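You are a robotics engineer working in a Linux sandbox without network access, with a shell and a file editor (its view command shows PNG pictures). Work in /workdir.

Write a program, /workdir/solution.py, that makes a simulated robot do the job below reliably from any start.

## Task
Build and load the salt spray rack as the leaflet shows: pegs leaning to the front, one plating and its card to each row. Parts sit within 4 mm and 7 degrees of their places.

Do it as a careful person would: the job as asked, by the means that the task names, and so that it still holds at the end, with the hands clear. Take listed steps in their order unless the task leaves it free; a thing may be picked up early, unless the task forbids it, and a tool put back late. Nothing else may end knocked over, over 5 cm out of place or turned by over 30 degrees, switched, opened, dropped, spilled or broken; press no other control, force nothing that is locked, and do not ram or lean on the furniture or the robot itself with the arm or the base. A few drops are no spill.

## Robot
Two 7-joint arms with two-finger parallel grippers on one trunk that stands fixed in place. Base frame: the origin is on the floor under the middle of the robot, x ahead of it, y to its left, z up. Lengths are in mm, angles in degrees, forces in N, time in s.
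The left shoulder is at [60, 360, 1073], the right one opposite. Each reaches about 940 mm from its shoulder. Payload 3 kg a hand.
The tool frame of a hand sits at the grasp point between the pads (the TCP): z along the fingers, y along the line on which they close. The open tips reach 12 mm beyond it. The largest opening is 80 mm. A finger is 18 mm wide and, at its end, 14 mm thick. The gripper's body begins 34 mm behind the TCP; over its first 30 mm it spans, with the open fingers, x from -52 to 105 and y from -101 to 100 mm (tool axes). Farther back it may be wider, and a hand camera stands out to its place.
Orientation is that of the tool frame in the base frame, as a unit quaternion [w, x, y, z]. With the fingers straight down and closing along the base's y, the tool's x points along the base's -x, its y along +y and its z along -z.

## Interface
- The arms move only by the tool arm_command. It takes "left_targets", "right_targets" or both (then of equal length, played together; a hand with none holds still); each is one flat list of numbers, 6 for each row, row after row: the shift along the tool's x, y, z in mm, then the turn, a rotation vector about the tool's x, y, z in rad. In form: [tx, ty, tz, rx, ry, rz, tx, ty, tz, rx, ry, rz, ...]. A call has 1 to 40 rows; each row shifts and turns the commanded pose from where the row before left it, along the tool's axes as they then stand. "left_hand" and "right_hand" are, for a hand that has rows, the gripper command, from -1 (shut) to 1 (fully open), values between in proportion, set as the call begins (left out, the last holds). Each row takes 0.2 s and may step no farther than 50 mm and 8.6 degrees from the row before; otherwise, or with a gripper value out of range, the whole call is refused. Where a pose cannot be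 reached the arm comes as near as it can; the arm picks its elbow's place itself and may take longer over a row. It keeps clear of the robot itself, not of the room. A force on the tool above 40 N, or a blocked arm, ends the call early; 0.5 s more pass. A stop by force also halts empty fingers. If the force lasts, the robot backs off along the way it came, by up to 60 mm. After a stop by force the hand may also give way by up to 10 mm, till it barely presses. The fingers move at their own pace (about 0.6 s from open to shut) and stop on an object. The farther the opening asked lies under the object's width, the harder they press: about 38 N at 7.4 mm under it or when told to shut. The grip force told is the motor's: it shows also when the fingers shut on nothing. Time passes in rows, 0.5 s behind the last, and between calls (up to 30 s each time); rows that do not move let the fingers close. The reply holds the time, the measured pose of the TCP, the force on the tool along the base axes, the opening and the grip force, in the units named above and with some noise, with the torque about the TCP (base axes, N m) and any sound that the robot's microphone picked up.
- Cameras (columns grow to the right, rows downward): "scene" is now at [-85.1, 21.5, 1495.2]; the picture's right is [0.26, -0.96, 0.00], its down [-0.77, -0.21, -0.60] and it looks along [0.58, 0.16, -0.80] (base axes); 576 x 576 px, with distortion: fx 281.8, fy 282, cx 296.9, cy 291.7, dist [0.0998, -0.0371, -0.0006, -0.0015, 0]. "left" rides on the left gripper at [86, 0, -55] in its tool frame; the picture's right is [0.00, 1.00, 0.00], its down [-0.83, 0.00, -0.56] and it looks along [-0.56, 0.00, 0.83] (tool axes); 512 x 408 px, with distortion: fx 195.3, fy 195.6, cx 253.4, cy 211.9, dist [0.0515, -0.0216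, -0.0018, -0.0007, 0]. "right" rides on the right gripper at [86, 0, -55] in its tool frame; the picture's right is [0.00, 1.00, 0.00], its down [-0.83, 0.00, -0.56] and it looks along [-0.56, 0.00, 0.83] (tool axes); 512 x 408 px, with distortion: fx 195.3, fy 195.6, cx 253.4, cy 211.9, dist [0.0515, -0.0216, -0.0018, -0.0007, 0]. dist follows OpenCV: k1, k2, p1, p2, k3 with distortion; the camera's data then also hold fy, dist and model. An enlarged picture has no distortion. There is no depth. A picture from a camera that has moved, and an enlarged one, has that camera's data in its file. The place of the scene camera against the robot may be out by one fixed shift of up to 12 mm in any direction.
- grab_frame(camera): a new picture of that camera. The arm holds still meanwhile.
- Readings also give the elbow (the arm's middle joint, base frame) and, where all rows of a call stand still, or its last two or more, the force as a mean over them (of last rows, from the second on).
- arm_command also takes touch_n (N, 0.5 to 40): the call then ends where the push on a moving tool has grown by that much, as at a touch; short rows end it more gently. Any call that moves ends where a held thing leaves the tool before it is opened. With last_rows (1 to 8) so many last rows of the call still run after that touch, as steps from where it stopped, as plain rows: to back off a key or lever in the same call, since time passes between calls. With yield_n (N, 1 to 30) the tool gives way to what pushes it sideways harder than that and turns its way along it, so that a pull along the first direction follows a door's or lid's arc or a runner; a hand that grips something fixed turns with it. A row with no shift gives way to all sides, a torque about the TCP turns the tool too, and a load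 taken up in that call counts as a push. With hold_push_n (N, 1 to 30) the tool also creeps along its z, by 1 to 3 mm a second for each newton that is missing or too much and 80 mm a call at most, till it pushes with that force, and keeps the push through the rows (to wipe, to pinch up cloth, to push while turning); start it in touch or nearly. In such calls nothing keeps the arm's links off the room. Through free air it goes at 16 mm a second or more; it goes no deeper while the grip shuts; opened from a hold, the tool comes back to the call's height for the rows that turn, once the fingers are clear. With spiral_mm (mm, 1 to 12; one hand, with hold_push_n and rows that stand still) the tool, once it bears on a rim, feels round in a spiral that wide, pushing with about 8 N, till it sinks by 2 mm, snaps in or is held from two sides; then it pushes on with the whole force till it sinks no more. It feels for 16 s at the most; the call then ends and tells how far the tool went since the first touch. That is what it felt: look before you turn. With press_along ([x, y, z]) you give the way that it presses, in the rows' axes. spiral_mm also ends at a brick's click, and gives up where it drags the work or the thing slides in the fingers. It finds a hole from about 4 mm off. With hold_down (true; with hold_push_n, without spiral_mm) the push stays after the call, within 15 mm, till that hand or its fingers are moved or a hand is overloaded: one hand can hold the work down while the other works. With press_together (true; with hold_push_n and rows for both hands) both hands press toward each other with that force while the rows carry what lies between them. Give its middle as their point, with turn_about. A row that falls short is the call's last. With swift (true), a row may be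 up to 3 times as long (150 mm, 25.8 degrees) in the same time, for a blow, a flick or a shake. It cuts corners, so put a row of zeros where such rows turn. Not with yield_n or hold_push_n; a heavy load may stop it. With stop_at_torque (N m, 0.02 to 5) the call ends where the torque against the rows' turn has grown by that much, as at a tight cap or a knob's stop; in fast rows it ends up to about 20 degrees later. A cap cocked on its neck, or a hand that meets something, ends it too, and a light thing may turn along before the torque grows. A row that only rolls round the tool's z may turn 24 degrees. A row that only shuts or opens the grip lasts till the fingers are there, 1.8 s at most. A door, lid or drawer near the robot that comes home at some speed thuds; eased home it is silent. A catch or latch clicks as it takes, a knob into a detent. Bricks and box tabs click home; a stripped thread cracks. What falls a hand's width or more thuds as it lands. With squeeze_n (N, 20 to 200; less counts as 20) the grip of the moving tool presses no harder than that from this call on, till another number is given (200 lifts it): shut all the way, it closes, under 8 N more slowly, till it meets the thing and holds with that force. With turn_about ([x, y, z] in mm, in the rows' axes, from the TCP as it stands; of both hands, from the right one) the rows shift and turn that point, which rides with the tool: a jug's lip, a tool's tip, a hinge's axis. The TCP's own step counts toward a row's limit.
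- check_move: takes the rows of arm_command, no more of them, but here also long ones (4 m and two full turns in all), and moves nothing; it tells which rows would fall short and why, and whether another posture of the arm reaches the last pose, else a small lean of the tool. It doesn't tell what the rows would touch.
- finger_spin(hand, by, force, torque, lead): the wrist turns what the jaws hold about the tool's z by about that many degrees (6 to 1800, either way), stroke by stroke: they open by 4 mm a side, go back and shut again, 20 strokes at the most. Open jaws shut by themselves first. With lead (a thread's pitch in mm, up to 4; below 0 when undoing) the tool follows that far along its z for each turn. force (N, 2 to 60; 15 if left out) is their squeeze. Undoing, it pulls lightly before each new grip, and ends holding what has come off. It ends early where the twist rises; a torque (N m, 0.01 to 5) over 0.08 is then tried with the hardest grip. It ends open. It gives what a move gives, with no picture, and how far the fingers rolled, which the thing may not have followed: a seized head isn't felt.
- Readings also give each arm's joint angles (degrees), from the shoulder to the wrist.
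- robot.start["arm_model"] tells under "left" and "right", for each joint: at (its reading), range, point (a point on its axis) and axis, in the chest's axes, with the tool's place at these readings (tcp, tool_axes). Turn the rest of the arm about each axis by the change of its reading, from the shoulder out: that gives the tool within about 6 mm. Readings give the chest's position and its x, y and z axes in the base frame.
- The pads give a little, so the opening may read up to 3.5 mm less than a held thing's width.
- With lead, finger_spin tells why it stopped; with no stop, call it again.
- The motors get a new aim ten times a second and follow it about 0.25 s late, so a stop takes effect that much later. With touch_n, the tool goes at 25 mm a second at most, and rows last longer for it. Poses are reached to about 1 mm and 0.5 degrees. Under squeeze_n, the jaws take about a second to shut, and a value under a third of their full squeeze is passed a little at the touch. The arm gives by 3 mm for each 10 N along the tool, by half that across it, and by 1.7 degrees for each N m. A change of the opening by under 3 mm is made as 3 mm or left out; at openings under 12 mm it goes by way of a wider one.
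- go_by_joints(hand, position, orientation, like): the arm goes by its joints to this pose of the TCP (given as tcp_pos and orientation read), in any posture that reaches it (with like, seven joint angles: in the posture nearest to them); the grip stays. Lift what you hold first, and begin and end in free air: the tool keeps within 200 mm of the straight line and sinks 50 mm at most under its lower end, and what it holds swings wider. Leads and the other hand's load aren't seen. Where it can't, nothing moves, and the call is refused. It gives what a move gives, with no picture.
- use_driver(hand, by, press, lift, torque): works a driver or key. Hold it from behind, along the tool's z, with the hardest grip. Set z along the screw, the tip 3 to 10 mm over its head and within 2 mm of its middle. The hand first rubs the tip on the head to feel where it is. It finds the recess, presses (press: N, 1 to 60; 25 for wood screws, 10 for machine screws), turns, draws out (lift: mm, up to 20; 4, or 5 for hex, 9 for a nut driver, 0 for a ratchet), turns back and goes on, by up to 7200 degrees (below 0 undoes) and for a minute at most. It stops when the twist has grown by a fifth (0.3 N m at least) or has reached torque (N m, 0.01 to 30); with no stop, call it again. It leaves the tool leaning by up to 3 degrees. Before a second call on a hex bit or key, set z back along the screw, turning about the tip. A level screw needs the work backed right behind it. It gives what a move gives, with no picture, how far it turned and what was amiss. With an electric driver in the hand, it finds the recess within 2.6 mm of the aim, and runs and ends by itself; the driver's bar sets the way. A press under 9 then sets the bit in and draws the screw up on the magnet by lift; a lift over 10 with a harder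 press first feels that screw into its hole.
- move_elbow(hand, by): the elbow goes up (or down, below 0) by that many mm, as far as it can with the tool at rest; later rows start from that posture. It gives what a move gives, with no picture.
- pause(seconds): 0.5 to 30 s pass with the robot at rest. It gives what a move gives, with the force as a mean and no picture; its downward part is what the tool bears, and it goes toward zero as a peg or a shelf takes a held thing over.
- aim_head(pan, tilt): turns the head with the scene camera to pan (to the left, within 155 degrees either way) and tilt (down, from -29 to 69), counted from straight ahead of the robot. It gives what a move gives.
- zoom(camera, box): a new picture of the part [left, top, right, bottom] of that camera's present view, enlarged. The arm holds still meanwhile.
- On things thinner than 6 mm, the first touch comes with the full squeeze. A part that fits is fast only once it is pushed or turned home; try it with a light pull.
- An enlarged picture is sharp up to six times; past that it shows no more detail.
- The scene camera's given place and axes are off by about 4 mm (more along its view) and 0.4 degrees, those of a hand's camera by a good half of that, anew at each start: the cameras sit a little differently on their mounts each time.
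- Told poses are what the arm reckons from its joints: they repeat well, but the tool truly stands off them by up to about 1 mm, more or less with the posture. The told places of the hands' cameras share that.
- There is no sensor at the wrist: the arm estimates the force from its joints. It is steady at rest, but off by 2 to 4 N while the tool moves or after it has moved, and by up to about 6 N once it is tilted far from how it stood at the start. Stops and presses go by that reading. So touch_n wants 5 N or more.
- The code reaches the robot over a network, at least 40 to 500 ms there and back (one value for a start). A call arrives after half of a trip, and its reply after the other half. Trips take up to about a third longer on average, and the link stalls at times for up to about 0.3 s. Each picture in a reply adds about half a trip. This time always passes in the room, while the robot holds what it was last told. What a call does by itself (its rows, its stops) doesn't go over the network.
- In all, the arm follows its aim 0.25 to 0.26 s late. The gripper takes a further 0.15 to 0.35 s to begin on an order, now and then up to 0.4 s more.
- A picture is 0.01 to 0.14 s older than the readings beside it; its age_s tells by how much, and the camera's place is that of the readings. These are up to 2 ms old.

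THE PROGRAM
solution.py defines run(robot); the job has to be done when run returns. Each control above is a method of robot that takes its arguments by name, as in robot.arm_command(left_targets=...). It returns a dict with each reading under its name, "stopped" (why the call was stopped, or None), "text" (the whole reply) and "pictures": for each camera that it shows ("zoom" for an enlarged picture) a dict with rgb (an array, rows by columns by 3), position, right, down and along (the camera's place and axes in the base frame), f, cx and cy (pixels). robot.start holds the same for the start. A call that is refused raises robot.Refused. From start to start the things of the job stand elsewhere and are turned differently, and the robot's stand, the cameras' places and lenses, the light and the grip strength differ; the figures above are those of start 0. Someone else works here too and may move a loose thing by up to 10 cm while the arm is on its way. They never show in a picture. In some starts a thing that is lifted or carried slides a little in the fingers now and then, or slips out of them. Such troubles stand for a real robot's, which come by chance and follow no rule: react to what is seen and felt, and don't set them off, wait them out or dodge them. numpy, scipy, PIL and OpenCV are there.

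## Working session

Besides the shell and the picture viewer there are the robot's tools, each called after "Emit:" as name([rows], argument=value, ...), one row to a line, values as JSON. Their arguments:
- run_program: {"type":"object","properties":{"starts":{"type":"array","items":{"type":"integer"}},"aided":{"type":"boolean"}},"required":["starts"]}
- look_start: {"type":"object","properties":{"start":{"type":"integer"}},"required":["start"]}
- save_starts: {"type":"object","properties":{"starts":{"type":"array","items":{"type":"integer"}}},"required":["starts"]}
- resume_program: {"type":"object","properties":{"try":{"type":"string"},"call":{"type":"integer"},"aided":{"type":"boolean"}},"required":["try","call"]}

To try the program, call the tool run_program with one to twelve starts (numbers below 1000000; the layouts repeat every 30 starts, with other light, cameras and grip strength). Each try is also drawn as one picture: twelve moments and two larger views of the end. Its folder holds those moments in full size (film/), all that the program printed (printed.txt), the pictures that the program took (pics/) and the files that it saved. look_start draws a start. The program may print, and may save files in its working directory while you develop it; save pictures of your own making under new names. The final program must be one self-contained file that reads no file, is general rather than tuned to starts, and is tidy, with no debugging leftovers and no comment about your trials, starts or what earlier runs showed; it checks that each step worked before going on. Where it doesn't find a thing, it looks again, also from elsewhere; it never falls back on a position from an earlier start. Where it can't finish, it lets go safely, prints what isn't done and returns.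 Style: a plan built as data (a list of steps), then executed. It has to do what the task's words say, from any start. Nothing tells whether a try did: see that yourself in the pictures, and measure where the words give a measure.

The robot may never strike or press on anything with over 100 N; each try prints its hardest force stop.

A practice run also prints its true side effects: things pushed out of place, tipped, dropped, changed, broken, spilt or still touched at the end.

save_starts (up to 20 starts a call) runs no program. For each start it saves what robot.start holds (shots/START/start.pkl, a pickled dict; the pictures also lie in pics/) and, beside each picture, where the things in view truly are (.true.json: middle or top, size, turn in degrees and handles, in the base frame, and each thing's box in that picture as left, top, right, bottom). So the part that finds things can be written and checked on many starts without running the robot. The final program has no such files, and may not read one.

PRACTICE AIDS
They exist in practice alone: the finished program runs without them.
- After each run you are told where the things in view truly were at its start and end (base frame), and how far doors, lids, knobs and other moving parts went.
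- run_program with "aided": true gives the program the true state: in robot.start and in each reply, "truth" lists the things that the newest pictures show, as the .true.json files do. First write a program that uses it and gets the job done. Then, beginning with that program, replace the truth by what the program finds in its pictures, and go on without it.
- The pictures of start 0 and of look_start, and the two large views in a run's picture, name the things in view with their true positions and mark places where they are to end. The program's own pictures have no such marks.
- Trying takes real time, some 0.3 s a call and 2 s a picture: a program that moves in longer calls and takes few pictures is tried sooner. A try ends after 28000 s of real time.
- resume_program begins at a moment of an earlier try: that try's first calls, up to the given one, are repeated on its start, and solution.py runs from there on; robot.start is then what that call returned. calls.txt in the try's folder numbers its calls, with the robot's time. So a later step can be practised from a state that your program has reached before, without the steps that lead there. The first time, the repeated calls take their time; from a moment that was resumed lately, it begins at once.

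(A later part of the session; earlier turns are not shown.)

```bash
cd /workdir && wc -l src/*.py dev_hooks.py && cat src/10_geometry.py src/20_parts.py src/25_plan.py
```

```text
  174 src/10_geometry.py
   76 src/20_parts.py
   61 src/25_plan.py
  235 src/30_vision.py
  151 src/40_arm.py
  185 src/50_bench.py
  159 src/60_job.py
   51 dev_hooks.py
 1092 total
"""Builds and loads the salt spray rack: two ends, three peg bars, twelve test nuts, three lot cards."""
import functools
import itertools
from dataclasses import dataclass

import cv2
import numpy as np
from scipy import ndimage
from scipy.spatial import ConvexHull
from scipy.spatial.transform import Rotation


# ---------------------------------------------------------------- poses (4 x 4, mm and degrees)

def pose(x=0.0, y=0.0, z=0.0, yaw=0.0, pitch=0.0, roll=0.0):
    T = np.eye(4)
    T[:3, :3] = Rotation.from_euler("ZYX", [yaw, pitch, roll], degrees=True).as_matrix()
    T[:3, 3] = x, y, z
    return T


def twist(v):
    """The pose for a shift in mm and a rotation vector in rad."""
    T = np.eye(4)
    T[:3, :3] = Rotation.from_rotvec(v[3:]).as_matrix()
    T[:3, 3] = v[:3]
    return T


def untwist(T):
    return np.r_[T[:3, 3], Rotation.from_matrix(T[:3, :3]).as_rotvec()]


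def inv(T):
    return np.linalg.inv(T)


def apply(T, points):
    return np.asarray(points, float) @ T[:3, :3].T + T[:3, 3]


def heading(T):
    return np.degrees(np.arctan2(T[1, 0], T[0, 0]))


def angle_between(a, b):
    return np.degrees(np.arctan2(np.linalg.norm(np.cross(a, b)), np.dot(a, b)))


def gap(A, B):
    """Distance and angle between two poses."""
    v = untwist(inv(A) @ B)
    return np.linalg.norm(v[:3]), np.degrees(np.linalg.norm(v[3:]))


def unit(v):
    return v / np.maximum(np.linalg.norm(v, axis=-1, keepdims=True), 1e-12)


# ---------------------------------------------------------------- solids

def box(x, y, z):
    return np.array(list(itertools.product(x, y, z)), float)


def ring(radius, z, sides=20):
    a = np.arange(sides) * 2 * np.pi / sides
    return np.c_[radius * np.cos(a), radius * np.sin(a), np.full(sides, z)]


def pocket(x, y, length, width, floor, top, lead):
    """A rectangular recess with a chamfered mouth, as two cuts."""
    def section(grow, z):
        return box((x - length / 2 - grow, x + length / 2 + grow), (y - width / 2 - grow, y + width / 2 + grow), z)
    return [section(0, (floor, top)), np.r_[section(0, (top - lead,)), section(lead, (top + 0.01,))]]


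class Solid:
    """Convex pieces joined together, less convex cuts; holds sample points along all their edges."""

    def __init__(self, pieces, cuts=(), step=3.0):
        self.pieces = pieces
        self.corners = np.vstack(pieces)
        self.low, self.high = self.corners.min(0), self.corners.max(0)
        self.centre = (self.low + self.high) / 2
        self.is_cut = np.array([False] * len(pieces) + [True] * len(cuts))
        self.planes, samples = [], []
        for corners in [*pieces, *cuts]:
            hull = ConvexHull(corners)
            self.planes.append(np.unique(hull.equations.round(6), axis=0))
            for i, neighbours in enumerate(hull.neighbors):
                for k, j in enumerate(neighbours):
                    if i < j and hull.equations[i, :3] @ hull.equations[j, :3] < 0.9999:
                        a, b = corners[np.delete(hull.simplices[i], k)]
                        length = np.linalg.norm(b - a)
                        count = max(1, round(length / step))
                        share = min(1.0, length / count / step)
                        samples += [np.r_[a + (b - a) * (n + 0.5) / count, (b - a) / length, share] for n in range(count)]
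        samples = np.array(samples)
        self.points, self.tangents, self.shares = samples[:, :3], samples[:, 3:6], samples[:, 6]

    def cast(self, origin, rays):
        """Distance (inf for a miss) and surface normal where rays from one point first meet the solid."""
        rows = np.arange(len(rays))
        enter, leave, normals = [], [], []
        for planes, cut in zip(self.planes, self.is_cut):
            slope = rays @ planes[:, :3].T
            slope[np.abs(slope) < 1e-9] = 1e-9
            t = -(planes[:, :3] @ origin + planes[:, 3]) / slope
            near, far = np.where(slope < 0, t, -np.inf), np.where(slope > 0, t, np.inf)
            enter.append(near.max(1))
            leave.append(far.min(1))
            normals.append(-planes[far.argmin(1), :3] if cut else planes[near.argmax(1), :3])
        enter, leave = np.array(enter), np.array(leave)
        hits = np.where((enter < leave) & (leave > 0), np.where(self.is_cut[:, None], leave, enter), np.inf)
        within = (hits[:, None] + 0.02 > enter) & (hits[:, None] + 0.02 < leave)
        hits[~within[:, ~self.is_cut].any(1) | within[:, self.is_cut].any(1)] = np.inf
        first = hits.argmin(0)
        return hits[first, rows], np.array(normals)[first, rows]

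    def edges_seen_from(self, eye):
        """Indices of the samples that lie on a visible crease or outline."""
        offset = self.points - eye
        distance = np.linalg.norm(offset, axis=1)
        across = np.cross(unit(offset), self.tangents)
        sides = [self.cast(eye, unit(offset + s * 0.08 * unit(across))) for s in (1, -1)]
        (t1, n1), (t2, n2) = [(np.minimum(t, 1e6), n) for t, n in sides]
        here = np.minimum(np.abs(t1 - distance), np.abs(t2 - distance)) < 1.2
        crease = ((n1 * n2).sum(1) < 0.85) | (np.abs(t1 - t2) > 2.5)
        return np.flatnonzero(here & crease & (np.linalg.norm(across, axis=1) > 0.15))

    def distance(self, points, limit):
        """A lower bound on the distance to the nearest of the points (below 0 inside), at most limit."""
        near = points[((points > self.low - limit) & (points < self.high + limit)).all(1)]
        depth = np.array([(near @ planes[:, :3].T + planes[:, 3]).max(1) for planes in self.planes])
        return np.vstack([depth[~self.is_cut].min(0), -depth[self.is_cut]]).max(0).min(initial=limit)


@dataclass(eq=False)
class Body:
    solid: Solid
    pose: np.ndarray

    @property
    def centre(self):
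        return apply(self.pose, self.solid.centre)

    @property
    def corners(self):
        return apply(self.pose, self.solid.corners)

    def moved(self, move):
        return Body(self.solid, move @ self.pose)

    def surrounds(self, point, margin):
        local = apply(inv(self.pose), point)
        return (local > self.solid.low - margin).all() and (local < self.solid.high + margin).all()

    def hides(self, eye, points):
        """Which of the points this body hides from the eye."""
        local = inv(self.pose)
        eye, points = apply(local, eye), apply(local, points)
        if (np.minimum(eye, points.min(0)) > self.solid.high).any() or (np.maximum(eye, points.max(0)) < self.solid.low).any():
            return np.zeros(len(points), bool)
        return self.solid.cast(eye, unit(points - eye))[0] < np.linalg.norm(points - eye, axis=1) - 0.5

    def clearance(self, other, limit):
        """The gap between two bodies, at most limit."""
        relative = inv(self.pose) @ other.pose
        corners = apply(relative, other.solid.corners)
        if (corners.min(0) > self.solid.high + limit).any() or (corners.max(0) < self.solid.low - limit).any():
            return limit
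        return min(self.solid.distance(apply(relative, other.solid.points), limit),
                   other.solid.distance(apply(inv(relative), self.solid.points), limit))


# ---------------------------------------------------------------- the things, each with its origin under its middle

BENCH = 750.0
SLOT_X, SLOT_FLOOR = 105.0, 10.0
STEPS = {"front": (-50.0, 40.0), "middle": (0.0, 60.0), "back": (50.0, 80.0)}
NOTCH_DEPTH = 12.0
PEGS = [pose(x, 0, 16, roll=15) for x in (-76, -38, 0, 38)]
CARD_SLOT = pose(77, 0, 20)


def end_solid():
    pieces = []
    for y, top in STEPS.values():
        pieces.append(box((-9, 9), (y - 25, y + 25), (0, top - NOTCH_DEPTH)))
        for s in (-1, 1):
            pieces.append(np.r_[box((-9, 9), (y + s * 25, y + s * 7.4), (0, top - 1.5)),
                                box((-9, 9), (y + s * 25, y + s * 8.9), (top,))])
    return Solid(pieces, step=2.5)


def bar_solid():
    tenons = box((-118, 118), (-7, 7), (0.5, 12))
    beam = np.r_[box((-94.5, 94.5), (-12,), (0, 12.8)), box((-94.5, 94.5), (12,), (0, 19.2))]
    holder = box((60.7, 93.3), (-8, 8), (5, 34))
    peg = np.r_[ring(3.5, -2), ring(3.5, 17), ring(2, 20)]
    return Solid([tenons, beam, holder, *(apply(T, peg) for T in PEGS)],
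                 pocket(CARD_SLOT[0, 3], 0, 24.6, 4.6, CARD_SLOT[2, 3], 34, 1.0), step=2.5)


def nut_solid():
    body = np.r_[ring(9.8, 1, 6), ring(9.8, 29, 6), ring(8.45, 0, 24), ring(8.45, 30, 24)]
    bore = [np.r_[ring(4.5, -1), ring(4.5, 31)], np.r_[ring(4.5, 29.2), ring(5.25, 30.01)], np.r_[ring(4.5, 0.8), ring(5.25, -0.01)]]
    return Solid([body], bore, step=1.5)


@functools.cache
def hand_solid(opening, with_camera=True):
    """The gripper in its tool frame, with the wrist behind it."""
    pieces = [np.r_[box((-18, 18), (-95, 95), (-34,)), box((-22, 22), (-100, 100), (-43,)), box((-31, 31), (-102, 102), (-100,))],
              box((-52, -28), (-18, 18), (-80, -40)), np.r_[ring(50, -100, 12), ring(58, -330, 12)]]
    for s in (-1, 1):
        def finger(inner, outer, half_width, z):
            return box((-half_width, half_width), (s * (opening / 2 + inner), s * (opening / 2 + outer)), z)
        pieces += [finger(0, 14, 9, (-6.5, 12)), np.r_[finger(8, 14.5, 9, (-6.5,)), finger(16, 26, 10.5, (-22,))],
                   finger(10, 26, 10.5, (-34, -22))]
    if with_camera:
        pieces += [apply(pose(92.5, 0, -64.5, pitch=-34), box((-12, 12), (-14, 14), (-11, 11))),
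                   np.r_[box((30,), (-6, 6), (-98, -86)), box((85,), (-6, 6), (-74, -62))]]
    return Solid(pieces, step=6.0)


BASE = Solid([box((-130, 130), (-90, 90), (0, 22))],
             [cut for s in (-1, 1) for cut in pocket(s * SLOT_X, 0, 18.8, 150.8, SLOT_FLOOR, 22, 1.5)], step=4.0)
END, BAR, NUT = end_solid(), bar_solid(), nut_solid()
CARD = Solid([box((-12, 12), (-2, 2), (0, 40))], step=1.5)
STAND = Solid([box((-75, 75), (-17.7, 17.7), (0, 15.7))], [box((x - 13, x + 13), (-3, 3), (5, 16)) for x in (-50, 0, 50)])
LEAFLET = Solid([np.r_[box((-212, 212), (0, 125), (0,)), box((-212, 212), (83,), (289,))]], step=6.0)


class PadEdges:
    """The sharp edges of the finger pads as the hand's own camera sees them, at one opening."""
    opening = 24.0

    def __init__(self):
        lines = np.array([[(8.5, 1, 9.6), (8.5, 9, 9.6)], [(8.5, 9.46, 9.6), (8.5, 9.46, -5.9)],
                          [(8.5, 8.1, -5.9), (-8.55, 8.1, -5.8)], [(-8.55, 8, -5.8), (-8.55, 0.5, -5.8)],
                          [(-8.55, -0.13, -5.8), (-3.5, -0.13, -5.8)]]) + [0, self.opening / 2, 0]
        lines = np.r_[lines, lines * [1, -1, 1]]
        self.points = np.vstack([np.linspace(a, b, 20)[2:-2] for a, b in lines])
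        self.tangents = np.repeat(unit(lines[:, 1] - lines[:, 0]), 16, axis=0)
        self.shares = np.ones(len(self.points))

    def edges_seen_from(self, eye):
        return np.arange(len(self.points))


# ---------------------------------------------------------------- how parts are handled, and the plan

DOWN = pose(pitch=180)


@dataclass(eq=False)
class Grasp:
    """The tool's pose in the part's frame, the part's width there, how far under it the fingers close, and a cost."""
    pose: np.ndarray
    width: float
    pinch: float
    cost: float


def grasps(points, yaws, pitches, width, pinch=9.0, cost=0.0):
    return [Grasp(pose(*point, yaw) @ DOWN @ pose(pitch=pitch), width, pinch, cost + rank + abs(pitch) / 15)
            for rank, point in enumerate(points) for yaw in yaws for pitch in pitches]


@dataclass(eq=False)
class Kind:
    """A sort of part: its ways to be gripped, the turns that leave it the same, how it is laid out and how deep it goes home."""
    solid: Solid
    grasps: list
    symmetries: list
    laid_out: np.ndarray
    yaws: tuple
    depth: float


ENDS = Kind(END, grasps([(0, 15, 53), (0, 33, 70)], (90, -90), (0, 15, -15, 30, -30), 18),
            [pose()], pose(z=BENCH), (-180, 180), 12)
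BARS = Kind(BAR, grasps([(10, 0, 14), (19, 0, 14), (-19, 0, 14)], (0, 180), (0,), 24)
            + grasps([(19, 0, 16), (-19, 0, 16)], (0, 180), (15, -15), 24, cost=1),
            [pose()], pose(z=BENCH), (-180, 180), 12)
NUTS = Kind(NUT, grasps([(0, 0, 27)], range(0, 360, 60), (0, 15, -15, 30, -30), 17),
            [pose(yaw=yaw) for yaw in range(0, 360, 60)], pose(z=BENCH + 3), (0, 60), 20)
CARDS = Kind(CARD, grasps([(0, 0, 41), (0, 0, 38)], (90, -90), (0, 15, -15, 30, -30, 45, 60), 24, pinch=3.5),
             [pose()], pose(z=BENCH + 5), (-180, 0), 14)


@dataclass(eq=False)
class Step:
    """Puts a part at its seat in the frame of the first of the rack's parts that guide it."""
    name: str
    kind: Kind
    colour: str
    guides: tuple
    seat: np.ndarray


ROWS = (("back", "black", "green"), ("middle", "gold", "red"), ("front", "silver", "blue"))
PLAN = [
    *(Step(f"{side} end", ENDS, "white", ("base",), pose(x, 0, SLOT_FLOOR)) for side, x in (("right", SLOT_X), ("left", -SLOT_X))),
    *(Step(f"{row} bar", BARS, "white", ("base", "left end", "right end"), pose(0, y, SLOT_FLOOR + top - NOTCH_DEPTH))
      for row, (y, top) in STEPS.items()),
    *(Step(f"{plating} nut {n}", NUTS, plating, (f"{row} bar",), peg) for row, plating, _ in ROWS for n, peg in enumerate(PEGS, 1)),
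    *(Step(f"{colour} card", CARDS, colour, (f"{row} bar",), CARD_SLOT) for row, _, colour in ROWS),
]
```

```bash
cd /workdir && cat src/30_vision.py src/40_arm.py
```

```text
# ---------------------------------------------------------------- pictures

# Ranges of brightness, warmth (red over blue) and greenness, as logarithms against the grey of the rack's base.
COLOURS = {
    "bench": ((-1.7, -0.4), (-1.3, -0.15), (0.22, 0.8)),
    "grey": ((-0.9, 0.22), (-0.22, 0.17), (-0.1, 0.12)),
    "white": ((-0.05, 0.9), (0.05, 0.3), (-0.1, 0.14)),
    "paper": ((0.1, 0.9), (-0.15, 0.08), (-0.1, 0.1)),
    "wood": ((-1.3, 0.2), (0.45, 1.05), (-0.05, 0.22)),
    "black": ((-3.0, -0.7), (-0.3, 0.25), (-0.15, 0.15)),
    "gold": ((-1.3, 0.3), (0.7, 2.2), (0.2, 0.8)),
    "silver": ((-0.2, 0.8), (-0.35, 0.05), (0.0, 0.2)),
    "green": ((-1.5, -0.1), (-0.45, 0.25), (0.6, 1.4)),
    "red": ((-1.6, 0.0), (0.9, 2.4), (-1.0, -0.2)),
    "blue": ((-1.4, 0.0), (-2.0, -0.7), (-0.35, 0.12)),
}


class View:
    """An undistorted picture, the pose of its camera, and the bodies of the robot that stand in its way."""

    def __init__(self, picture, camera_pose, white, screens=()):
        self.pose, self.white, self.screens = camera_pose, white, list(screens)
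        self.eye = camera_pose[:3, 3]
        self.focal, self.middle = picture["f"], np.array([picture["cx"], picture["cy"]])
        self.rgb = cv2.GaussianBlur(np.asarray(picture["rgb"], np.float32), (0, 0), 0.8)

    def pixels(self, points):
        local = apply(inv(self.pose), points)
        return self.middle + self.focal * local[..., :2] / np.maximum(local[..., 2:], 1e-3)

    def shows(self, points, screens=()):
        pixels = self.pixels(points)
        seen = ((pixels > 3) & (pixels < np.array(self.rgb.shape[1::-1]) - 4)).all(1)
        for body in [*self.screens, *screens]:
            if seen.any():
                seen[seen] = ~body.hides(self.eye, points[seen])
        return seen

    def sample(self, image, pixels, border=cv2.BORDER_CONSTANT):
        return cv2.remap(image, np.clip(pixels, -9e3, 9e3).astype(np.float32), None, cv2.INTER_LINEAR, borderMode=border)

    def silhouette(self, bodies):
        mask = np.zeros(self.rgb.shape[:2], np.uint8)
        for body in bodies:
            for piece in body.solid.pieces:
                corners = apply(body.pose, piece)
                if (apply(inv(self.pose), corners)[:, 2] > 5).all():
                    cv2.fillConvexPoly(mask, cv2.convexHull(np.rint(self.pixels(corners)).astype(np.int32)), 1)
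        return mask > 0

    def likeness(self, colour):
        """For each pixel, from 0 to 1, how well it has that colour."""
        red, green, blue = np.moveaxis(np.log((self.rgb + 4) / (self.white + 4)), -1, 0)
        features = (red + green + blue) / 3, red - blue, green - (red + blue) / 2
        inside = [np.minimum(f - low, high - f) / (0.15 * (high - low)) for f, (low, high) in zip(features, COLOURS[colour])]
        return np.clip(np.min(inside, axis=0) + 0.5, 0, 1).astype(np.float32)

    def colour_share(self, body, colour, screens=()):
        """The share of the body's silhouette that has that colour."""
        mask = self.silhouette([body]) & ~self.silhouette([*self.screens, *screens])
        return self.likeness(colour)[mask].mean() if mask.any() else 0.0

    def flatten(self, image, xs, ys, z):
        """The picture laid onto a level plane, rows along x."""
        return self.sample(image, self.pixels(np.stack(np.broadcast_arrays(xs[:, None], ys, z), axis=-1)))


# ---------------------------------------------------------------- searching by silhouette

def stencil(body, eye, level, cell, half):
    """The body's shadow from the eye on a level plane, as weights: positive inside and negative on a rim around it."""
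    mask = np.zeros((2 * half + 1,) * 2, np.uint8)
    for piece in body.solid.pieces:
        rays = apply(body.pose, piece) - eye
        shadow = (eye + rays * (level - eye[2]) / rays[:, 2:] - body.centre)[:, 1::-1] / cell + half
        cv2.fillConvexPoly(mask, cv2.convexHull(np.rint(shadow * 16).astype(np.int32)), 1, shift=4)
    rim = cv2.dilate(mask, np.ones((7, 7))) - mask
    return (mask / mask.sum() - rim / rim.sum()).astype(np.float32)


def search(view, likeness, solid, rest, area, yaws):
    """Scores and bodies for the places in the area (low and high x, y) where the solid may lie in that resting pose."""
    resting = Body(solid, rest)
    level, extent = resting.centre[2], np.abs(resting.corners - resting.centre).max(0)
    radius, height = np.hypot(*extent[:2]), view.eye[2] - level
    cell = np.clip(radius / 35, 1, 5)
    steps = int(min(1.5 * height / extent[2], 200 / cell)) + 1
    found = []
    for x, y in itertools.product(*(np.arange(low + steps * cell, high + steps * cell, 2 * steps * cell) for low, high in area)):
        lean = np.hypot(x - view.eye[0], y - view.eye[1]) / (height - extent[2])
        half = int((radius * height / (height - extent[2]) + extent[2] * lean) / cell) + 5
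        offsets = np.arange(-steps - half, steps + half + 1) * cell
        image = view.flatten(likeness, x + offsets, y + offsets, level)
        if image.sum() * cell ** 2 < radius ** 2 / 5:
            continue
        for yaw in np.arange(*yaws, np.degrees(2 * cell / radius)):
            body = resting.moved(pose(x, y, 0, yaw) @ pose(*-resting.centre[:2]))
            scores = cv2.matchTemplate(image, stencil(body, view.eye, level, cell, half), cv2.TM_CCORR)
            for i, j in np.argwhere((scores > 0.3) & (scores == cv2.dilate(scores, np.ones((15, 15))))):
                place = x + (i - steps) * cell, y + (j - steps) * cell
                if all(low <= v <= high for v, (low, high) in zip(place, area)):
                    found.append((scores[i, j], body.moved(pose(place[0] - x, place[1] - y))))
    return found


# ---------------------------------------------------------------- fitting edges

class Edges:
    """The edges of some bodies that one view should show: points, directions and weights."""

    def __init__(self, view, bodies, screens):
        rows = []
        for body in bodies:
            solid = body.solid
            index = solid.edges_seen_from(apply(inv(body.pose), view.eye))
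            found = np.c_[apply(body.pose, solid.points[index]), solid.tangents[index] @ body.pose[:3, :3].T, solid.shares[index]]
            rows.append(found[view.shows(found[:, :3], [other for other in [*bodies, *screens] if other is not body])])
        rows = np.vstack(rows)
        rows = rows[::len(rows) // 700 + 1]
        self.view, self.points, self.tangents, self.weights = view, rows[:, :3], rows[:, 3:6], rows[:, 6]

    def place(self, move, frame):
        """Projects the moved edges, and reckons by how many pixels a twist of frame shifts each across itself."""
        view = self.view
        points = apply(move, self.points)
        self.pixels = view.pixels(points)
        self.along = unit(view.pixels(points + 0.1 * self.tangents @ move[:3, :3].T) - self.pixels)
        self.across = self.along[:, ::-1] * [-1, 1]
        depth = apply(inv(view.pose), points)[:, 2:]
        slope = np.c_[view.focal * self.across, -(self.across * (self.pixels - view.middle)).sum(1)] / depth
        slope = slope @ view.pose[:3, :3].T @ frame[:3, :3]
        self.per_mm = np.linalg.norm(slope, axis=1)
        self.jacobian = np.c_[slope, np.cross(apply(inv(frame), points), slope)]

    def contrast(self, half):
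        """The picture's slope across each edge, from half pixels on one side to as many on the other."""
        line = self.pixels[:, None] + np.arange(-half - 1, half + 2)[:, None] * self.across[:, None]
        profile = np.mean([self.view.sample(self.view.rgb, line + k * self.along[:, None], cv2.BORDER_REPLICATE)
                           for k in (-3, -1.5, 0, 1.5, 3)], axis=0)
        return np.linalg.norm(profile[:, 2:] - profile[:, :-2], axis=2) / 2

    def votes(self, twists):
        """For each twist, the weight of the edges that it brings near an edge in the picture."""
        shifts = self.jacobian.astype(np.float32) @ twists.T.astype(np.float32)
        half, slack = int(min(3 * shifts.std(1).max(), 200)) + 3, int(0.25 * shifts.std()) + 1
        contrast = self.contrast(half)
        strength = np.maximum(contrast - 1.5, 0) / (contrast + 5)
        strength = cv2.blur(cv2.dilate(strength, np.ones((1, 2 * slack - 1))), (slack | 1, 1))
        columns = np.clip(np.rint(shifts).astype(int) + half, 0, 2 * half)
        return self.weights @ np.take_along_axis(strength, columns, 1)

    def nearest(self, within):
        """The offset in mm to the most likely edge in the picture, and how sure that edge is."""
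        reach = np.maximum(2.0, within * self.per_mm)[:, None]
        half = int(np.median(reach)) + 2
        contrast, offsets = self.contrast(half), np.arange(1 - half, half)
        before, at, after = contrast[:, :-2], contrast[:, 1:-1], contrast[:, 2:]
        score = ((at >= after) & (at > before) & (at > 2.5)) * np.sqrt(np.minimum(at, 30)) * np.exp(-1.5 * (offsets / reach) ** 2)
        best = np.arange(len(score)), score.argmax(1)
        fraction = 0.5 * (before[best] - after[best]) / np.minimum(before[best] - 2 * at[best] + after[best], -1e-6)
        return (offsets[best[1]] + np.clip(fraction, -1, 1)) / self.per_mm, (score[best] > 0) * np.minimum(at[best] / 12, 1)


@dataclass
class Fit:
    move: np.ndarray
    support: float


def fit(bodies, views, frame, spread, screens=()):
    """Finds the one move, of about spread (mm, degrees) in frame's axes, that lays the bodies' edges on the pictures'."""
    sigma = np.r_[spread[:3], np.radians(spread[3:])]
    guesses = np.random.default_rng(0).normal(size=(3000, 6))
    guesses[0] = 0
    x = np.zeros(6)
    for stage in (1.0, 0.45, 0.2, 0.08, -0.8, -0.5, -0.4):
        moved = frame @ twist(x)
        if stage in (1.0, 0.45, -0.8):
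            anchor = moved
            edges = [Edges(view, [body.moved(moved @ inv(frame)) for body in bodies], screens) for view in views]
            edges = [e for e in edges if len(e.points) >= 8]
            if not edges:
                return Fit(np.eye(4), 0.0)
        for e in edges:
            e.place(moved @ inv(anchor), moved)
        weights = np.concatenate([e.weights for e in edges])
        if stage > 0:
            steps = guesses * sigma * stage
            score = sum(e.votes(steps) for e in edges) / weights.sum() - 0.002 * (((x + steps) / sigma) ** 2).sum(1)
            step = steps[score.argmax()]
        else:
            offsets, sureness = np.hstack([e.nearest(-stage) for e in edges])
            per_mm = np.concatenate([e.per_mm for e in edges])
            jacobian = np.vstack([e.jacobian for e in edges]) / per_mm[:, None]
            noise, step = np.maximum(0.15, 0.5 / per_mm), np.zeros(6)
            for _ in range(6):
                misfit = (offsets - jacobian @ step) / noise
                w = weights * sureness / (1 + misfit ** 2) / (3 * noise) ** 2
                step = np.linalg.solve(jacobian.T @ (jacobian * w[:, None]) + np.diag(sigma ** -2),
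                                       jacobian.T @ (w * offsets) - x / sigma ** 2)
        x = untwist(twist(x) @ twist(step))
    return Fit(frame @ twist(x) @ inv(frame), weights @ ((sureness > 0) & (np.abs(misfit) < 2.5)) / weights.sum())


def settle(body, views, shift, turn, screens=(), lift=1.0, tilt=0.3):
    """Fits a body that rests on something level."""
    return fit([body], views, pose(*body.centre), (shift, shift, lift, tilt, tilt, turn), screens)


def detect(views, solid, colour, rests, area, count, yaws=(-180, 180), known=(), lift=1.0):
    """Up to count bodies of one sort that are none of the known ones, best first, each with a quality from 0 to 1."""
    candidates = []
    for view in views:
        likeness = view.likeness(colour) * ~view.silhouette([*view.screens, *(b for b in known if b.solid is LEAFLET)])
        candidates += [(score, body, view) for rest in rests for score, body in search(view, likeness, solid, rest, area, yaws)]
    size = np.linalg.norm(solid.high - solid.low)
    tried, fitted = [], []
    for score, body, view in sorted(candidates, key=lambda c: -c[0]):
        rivals = [other for other in tried if other.surrounds(body.centre, 6)]
        if len(rivals) > len(rests) or any(gap(other.pose, body.pose)[1] < 20 for other in rivals) or \
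                any(other.solid is solid and other.surrounds(body.centre, 2) for other in known):
            continue
        tried.append(body)
        result = settle(body, [view], max(2.5, size / 70), 350 / size, known, lift)
        fitted.append(((score + result.support) / 2, body.moved(result.move)))
        if len(tried) >= (count + 2) * (len(rests) + 1):
            break
    chosen = []
    for quality, body in sorted(fitted, key=lambda f: -f[0]):
        if all(body.clearance(other, 0) > -4 for other in known) and all(body.clearance(other, 1) > 0 for _, other in chosen):
            chosen.append((quality, body))
    return chosen[:count]


# ---------------------------------------------------------------- the robot

class Setback(Exception):
    """Something did not go as planned; the step is taken up again."""


def camera_pose(picture):
    T = pose(*picture["position"])
    T[:3, :3] = Rotation.from_matrix(np.array([picture["right"], picture["down"], picture["along"]], float).T).as_matrix()
    return T


class Camera:
    """Takes enlarged pictures, which have no distortion."""

    def __init__(self, robot, name):
        self.robot, self.name, self.data = robot, name, robot.start["pictures"][name]
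        self.white = np.array([120.0, 126.0, 129.0])

    def view(self, own_pose, points, screens=()):
        """A view that takes in all the points, as far as the camera's field allows."""
        data = self.data
        local = apply(inv(own_pose), points)
        rays = local[:, :2] / np.maximum(local[:, 2:], 0.4 * np.linalg.norm(local, axis=1, keepdims=True))
        r2 = np.minimum((rays ** 2).sum(1, keepdims=True), 2)
        size = np.array(data["rgb"].shape[1::-1], float)
        pixels = [data["cx"], data["cy"]] + data["f"] * rays * (1 + data["dist"][0] * r2 + data["dist"][1] * r2 ** 2)
        low, high = np.clip(pixels.min(0), 0, size), np.clip(pixels.max(0), 0, size)
        half = size / 2 * np.clip(((high - low) / size).max(), 1 / 5, 1)
        middle = np.clip((low + high) / 2, half, size - half)
        reply = self.robot.zoom(camera=self.name, box=[float(v) for v in (*(middle - half), *(middle + half))])
        return View(reply["pictures"]["zoom"], own_pose, self.white, screens)


class Arm:
    """One arm with its gripper, its camera and the part that it holds."""
    OPEN = 80.0

    def __init__(self, robot, side):
        self.robot, self.side, self.reading = robot, side, robot.start
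        self.sign = 1 if side == "left" else -1
        self.shoulder = np.array([60.0, 360.0 * self.sign, 1073.0])
        self.parking = pose(330, 700 * self.sign, 1130, 40 * self.sign) @ DOWN
        self.camera = Camera(robot, side)
        self.mount = inv(self.pose) @ camera_pose(self.camera.data)
        self.part = self.grasp = self.hold = None

    @property
    def pose(self):
        w, x, y, z = self.reading[self.side + "_orientation"]
        T = pose(*self.reading[self.side + "_tcp_pos"])
        T[:3, :3] = Rotation.from_quat([x, y, z, w]).as_matrix()
        return T

    @property
    def opening(self):
        return float(self.reading[self.side + "_width"])

    @property
    def held(self):
        return Body(self.part.solid, self.pose @ self.hold)

    def bodies(self, tool, opening=None):
        """The hand at that pose, and what it holds."""
        hand = Body(hand_solid(round(self.opening if opening is None else opening)), tool)
        return [hand, Body(self.part.solid, tool @ self.hold)] if self.part else [hand]

    def spin_and_tilt(self, tool):
        """The tool's turn about the vertical, counted within the wrist's range, and its tilt from straight down."""
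        axis = np.cross([0, 0, -1], tool[:3, 2])
        tilt = unit(axis) * np.radians(angle_between([0, 0, -1], tool[:3, 2]))
        spin = heading(twist(np.r_[0, 0, 0, -tilt]) @ tool @ DOWN)
        return spin - 360 * round((spin - self.easiest_spin(tool)) / 360), tilt

    def easiest_spin(self, tool):
        x, y, _ = apply(tool, (0, 0, -207)) - self.shoulder
        return np.degrees(np.arctan2(y, x)) - 45 * self.sign

    def strain(self, tool):
        """A cost that is 0 well inside the arm's range and about 20 at its limits."""
        flange = apply(tool, (0, 0, -207)) - self.shoulder
        stretch = np.linalg.norm(flange - 88 * unit(flange - (flange @ tool[:3, 2]) * tool[:3, 2]))
        twisted = abs(self.spin_and_tilt(tool)[0] - self.easiest_spin(tool))
        return 20 * (max(0, (stretch - 630) / 80) ** 3 + max(0, (290 - stretch) / 120) ** 2 + max(0, (twisted - 110) / 50) ** 2)

    def between(self, start, end, step=40.0, turn=8.0):
        """Poses along a straight line from just after start to end, turning the way that the wrist can."""
        (spin0, tilt0), (spin1, tilt1) = self.spin_and_tilt(start), self.spin_and_tilt(end)
        if gap(start, end)[1] < 12:
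            spin1 -= 360 * round((spin1 - spin0) / 360)
        angle = np.hypot(spin1 - spin0, np.degrees(np.linalg.norm(tilt1 - tilt0))) * 1.1
        count = int(max(gap(start, end)[0] / step, angle / turn)) + 1
        first, last = np.r_[start[:3, 3], tilt0, spin0], np.r_[end[:3, 3], tilt1, spin1]
        return [twist(v[:6]) @ pose(yaw=v[6]) @ DOWN for v in np.linspace(first, last, count + 1)[1:]]

    def through(self, stations, **steps):
        return [T for a, b in zip([self.pose, *stations], stations) for T in self.between(a, b, **steps)]

    def rows(self, start, poses):
        return {self.side + "_targets": [float(v) for a, b in zip([start, *poses], poses) for v in untwist(inv(a) @ b)]}

    def can_reach(self, stations):
        reply = self.robot.check_move(**self.rows(self.pose, self.through(stations, step=300, turn=45)))
        return not any("would fall short" in key for key in reply)

    def follow(self, poses, opening=None, **options):
        """Moves through the poses; tells whether something stopped the arm on the way."""
        if opening is not None:
            options[self.side + "_hand"] = float(np.clip(opening / 40 - 1, -1, 1))
        start = self.pose
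        for first in range(0, len(poses), 40):
            chunk = poses[first:first + 40]
            self.reading = self.robot.arm_command(**self.rows(start, chunk), **options)
            if self.part and self.opening < self.grasp.width - min(4.0, 0.75 * self.grasp.pinch):
                self.part = None
                raise Setback("the part slipped out of the fingers")
            if self.reading["stopped"]:
                return True
            start = chunk[-1]
        return False

    def go(self, stations, opening=None):
        """A move through free air."""
        for _ in range(2):
            if self.follow([*self.through(stations), stations[-1]], opening):
                raise Setback(self.reading["stopped"])
            if max(gap(self.pose, stations[-1])) < 4:
                return
            stations = stations[-1:]
        raise Setback(f"the {self.side} arm fell short")

    def feel(self, stations, step=5.0, force=10.0):
        """A slow move that ends at a touch; tells whether there was one."""
        return self.follow(self.through(stations, step=step, turn=2.5), touch_n=force)

    def grip(self, opening):
        self.follow([self.pose], opening)

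    def look(self, points):
        return self.camera.view(self.pose @ self.mount, points, [Body(hand_solid(round(self.opening), False), self.pose)])

    def calibrate(self):
        """Finds where the camera truly sits from the edges of the hand's own pads."""
        self.grip(PadEdges.opening)
        view = self.camera.view(self.mount, box((-12, 12), (-32, 32), (-10, 14)))
        result = fit([Body(PadEdges(), np.eye(4))], [view], self.mount, (2.5, 2.5, 2.5, 0.05, 0.05, 0.3))
        if result.support > 0.7:
            self.mount = inv(result.move) @ self.mount
        return result.support > 0.7
```

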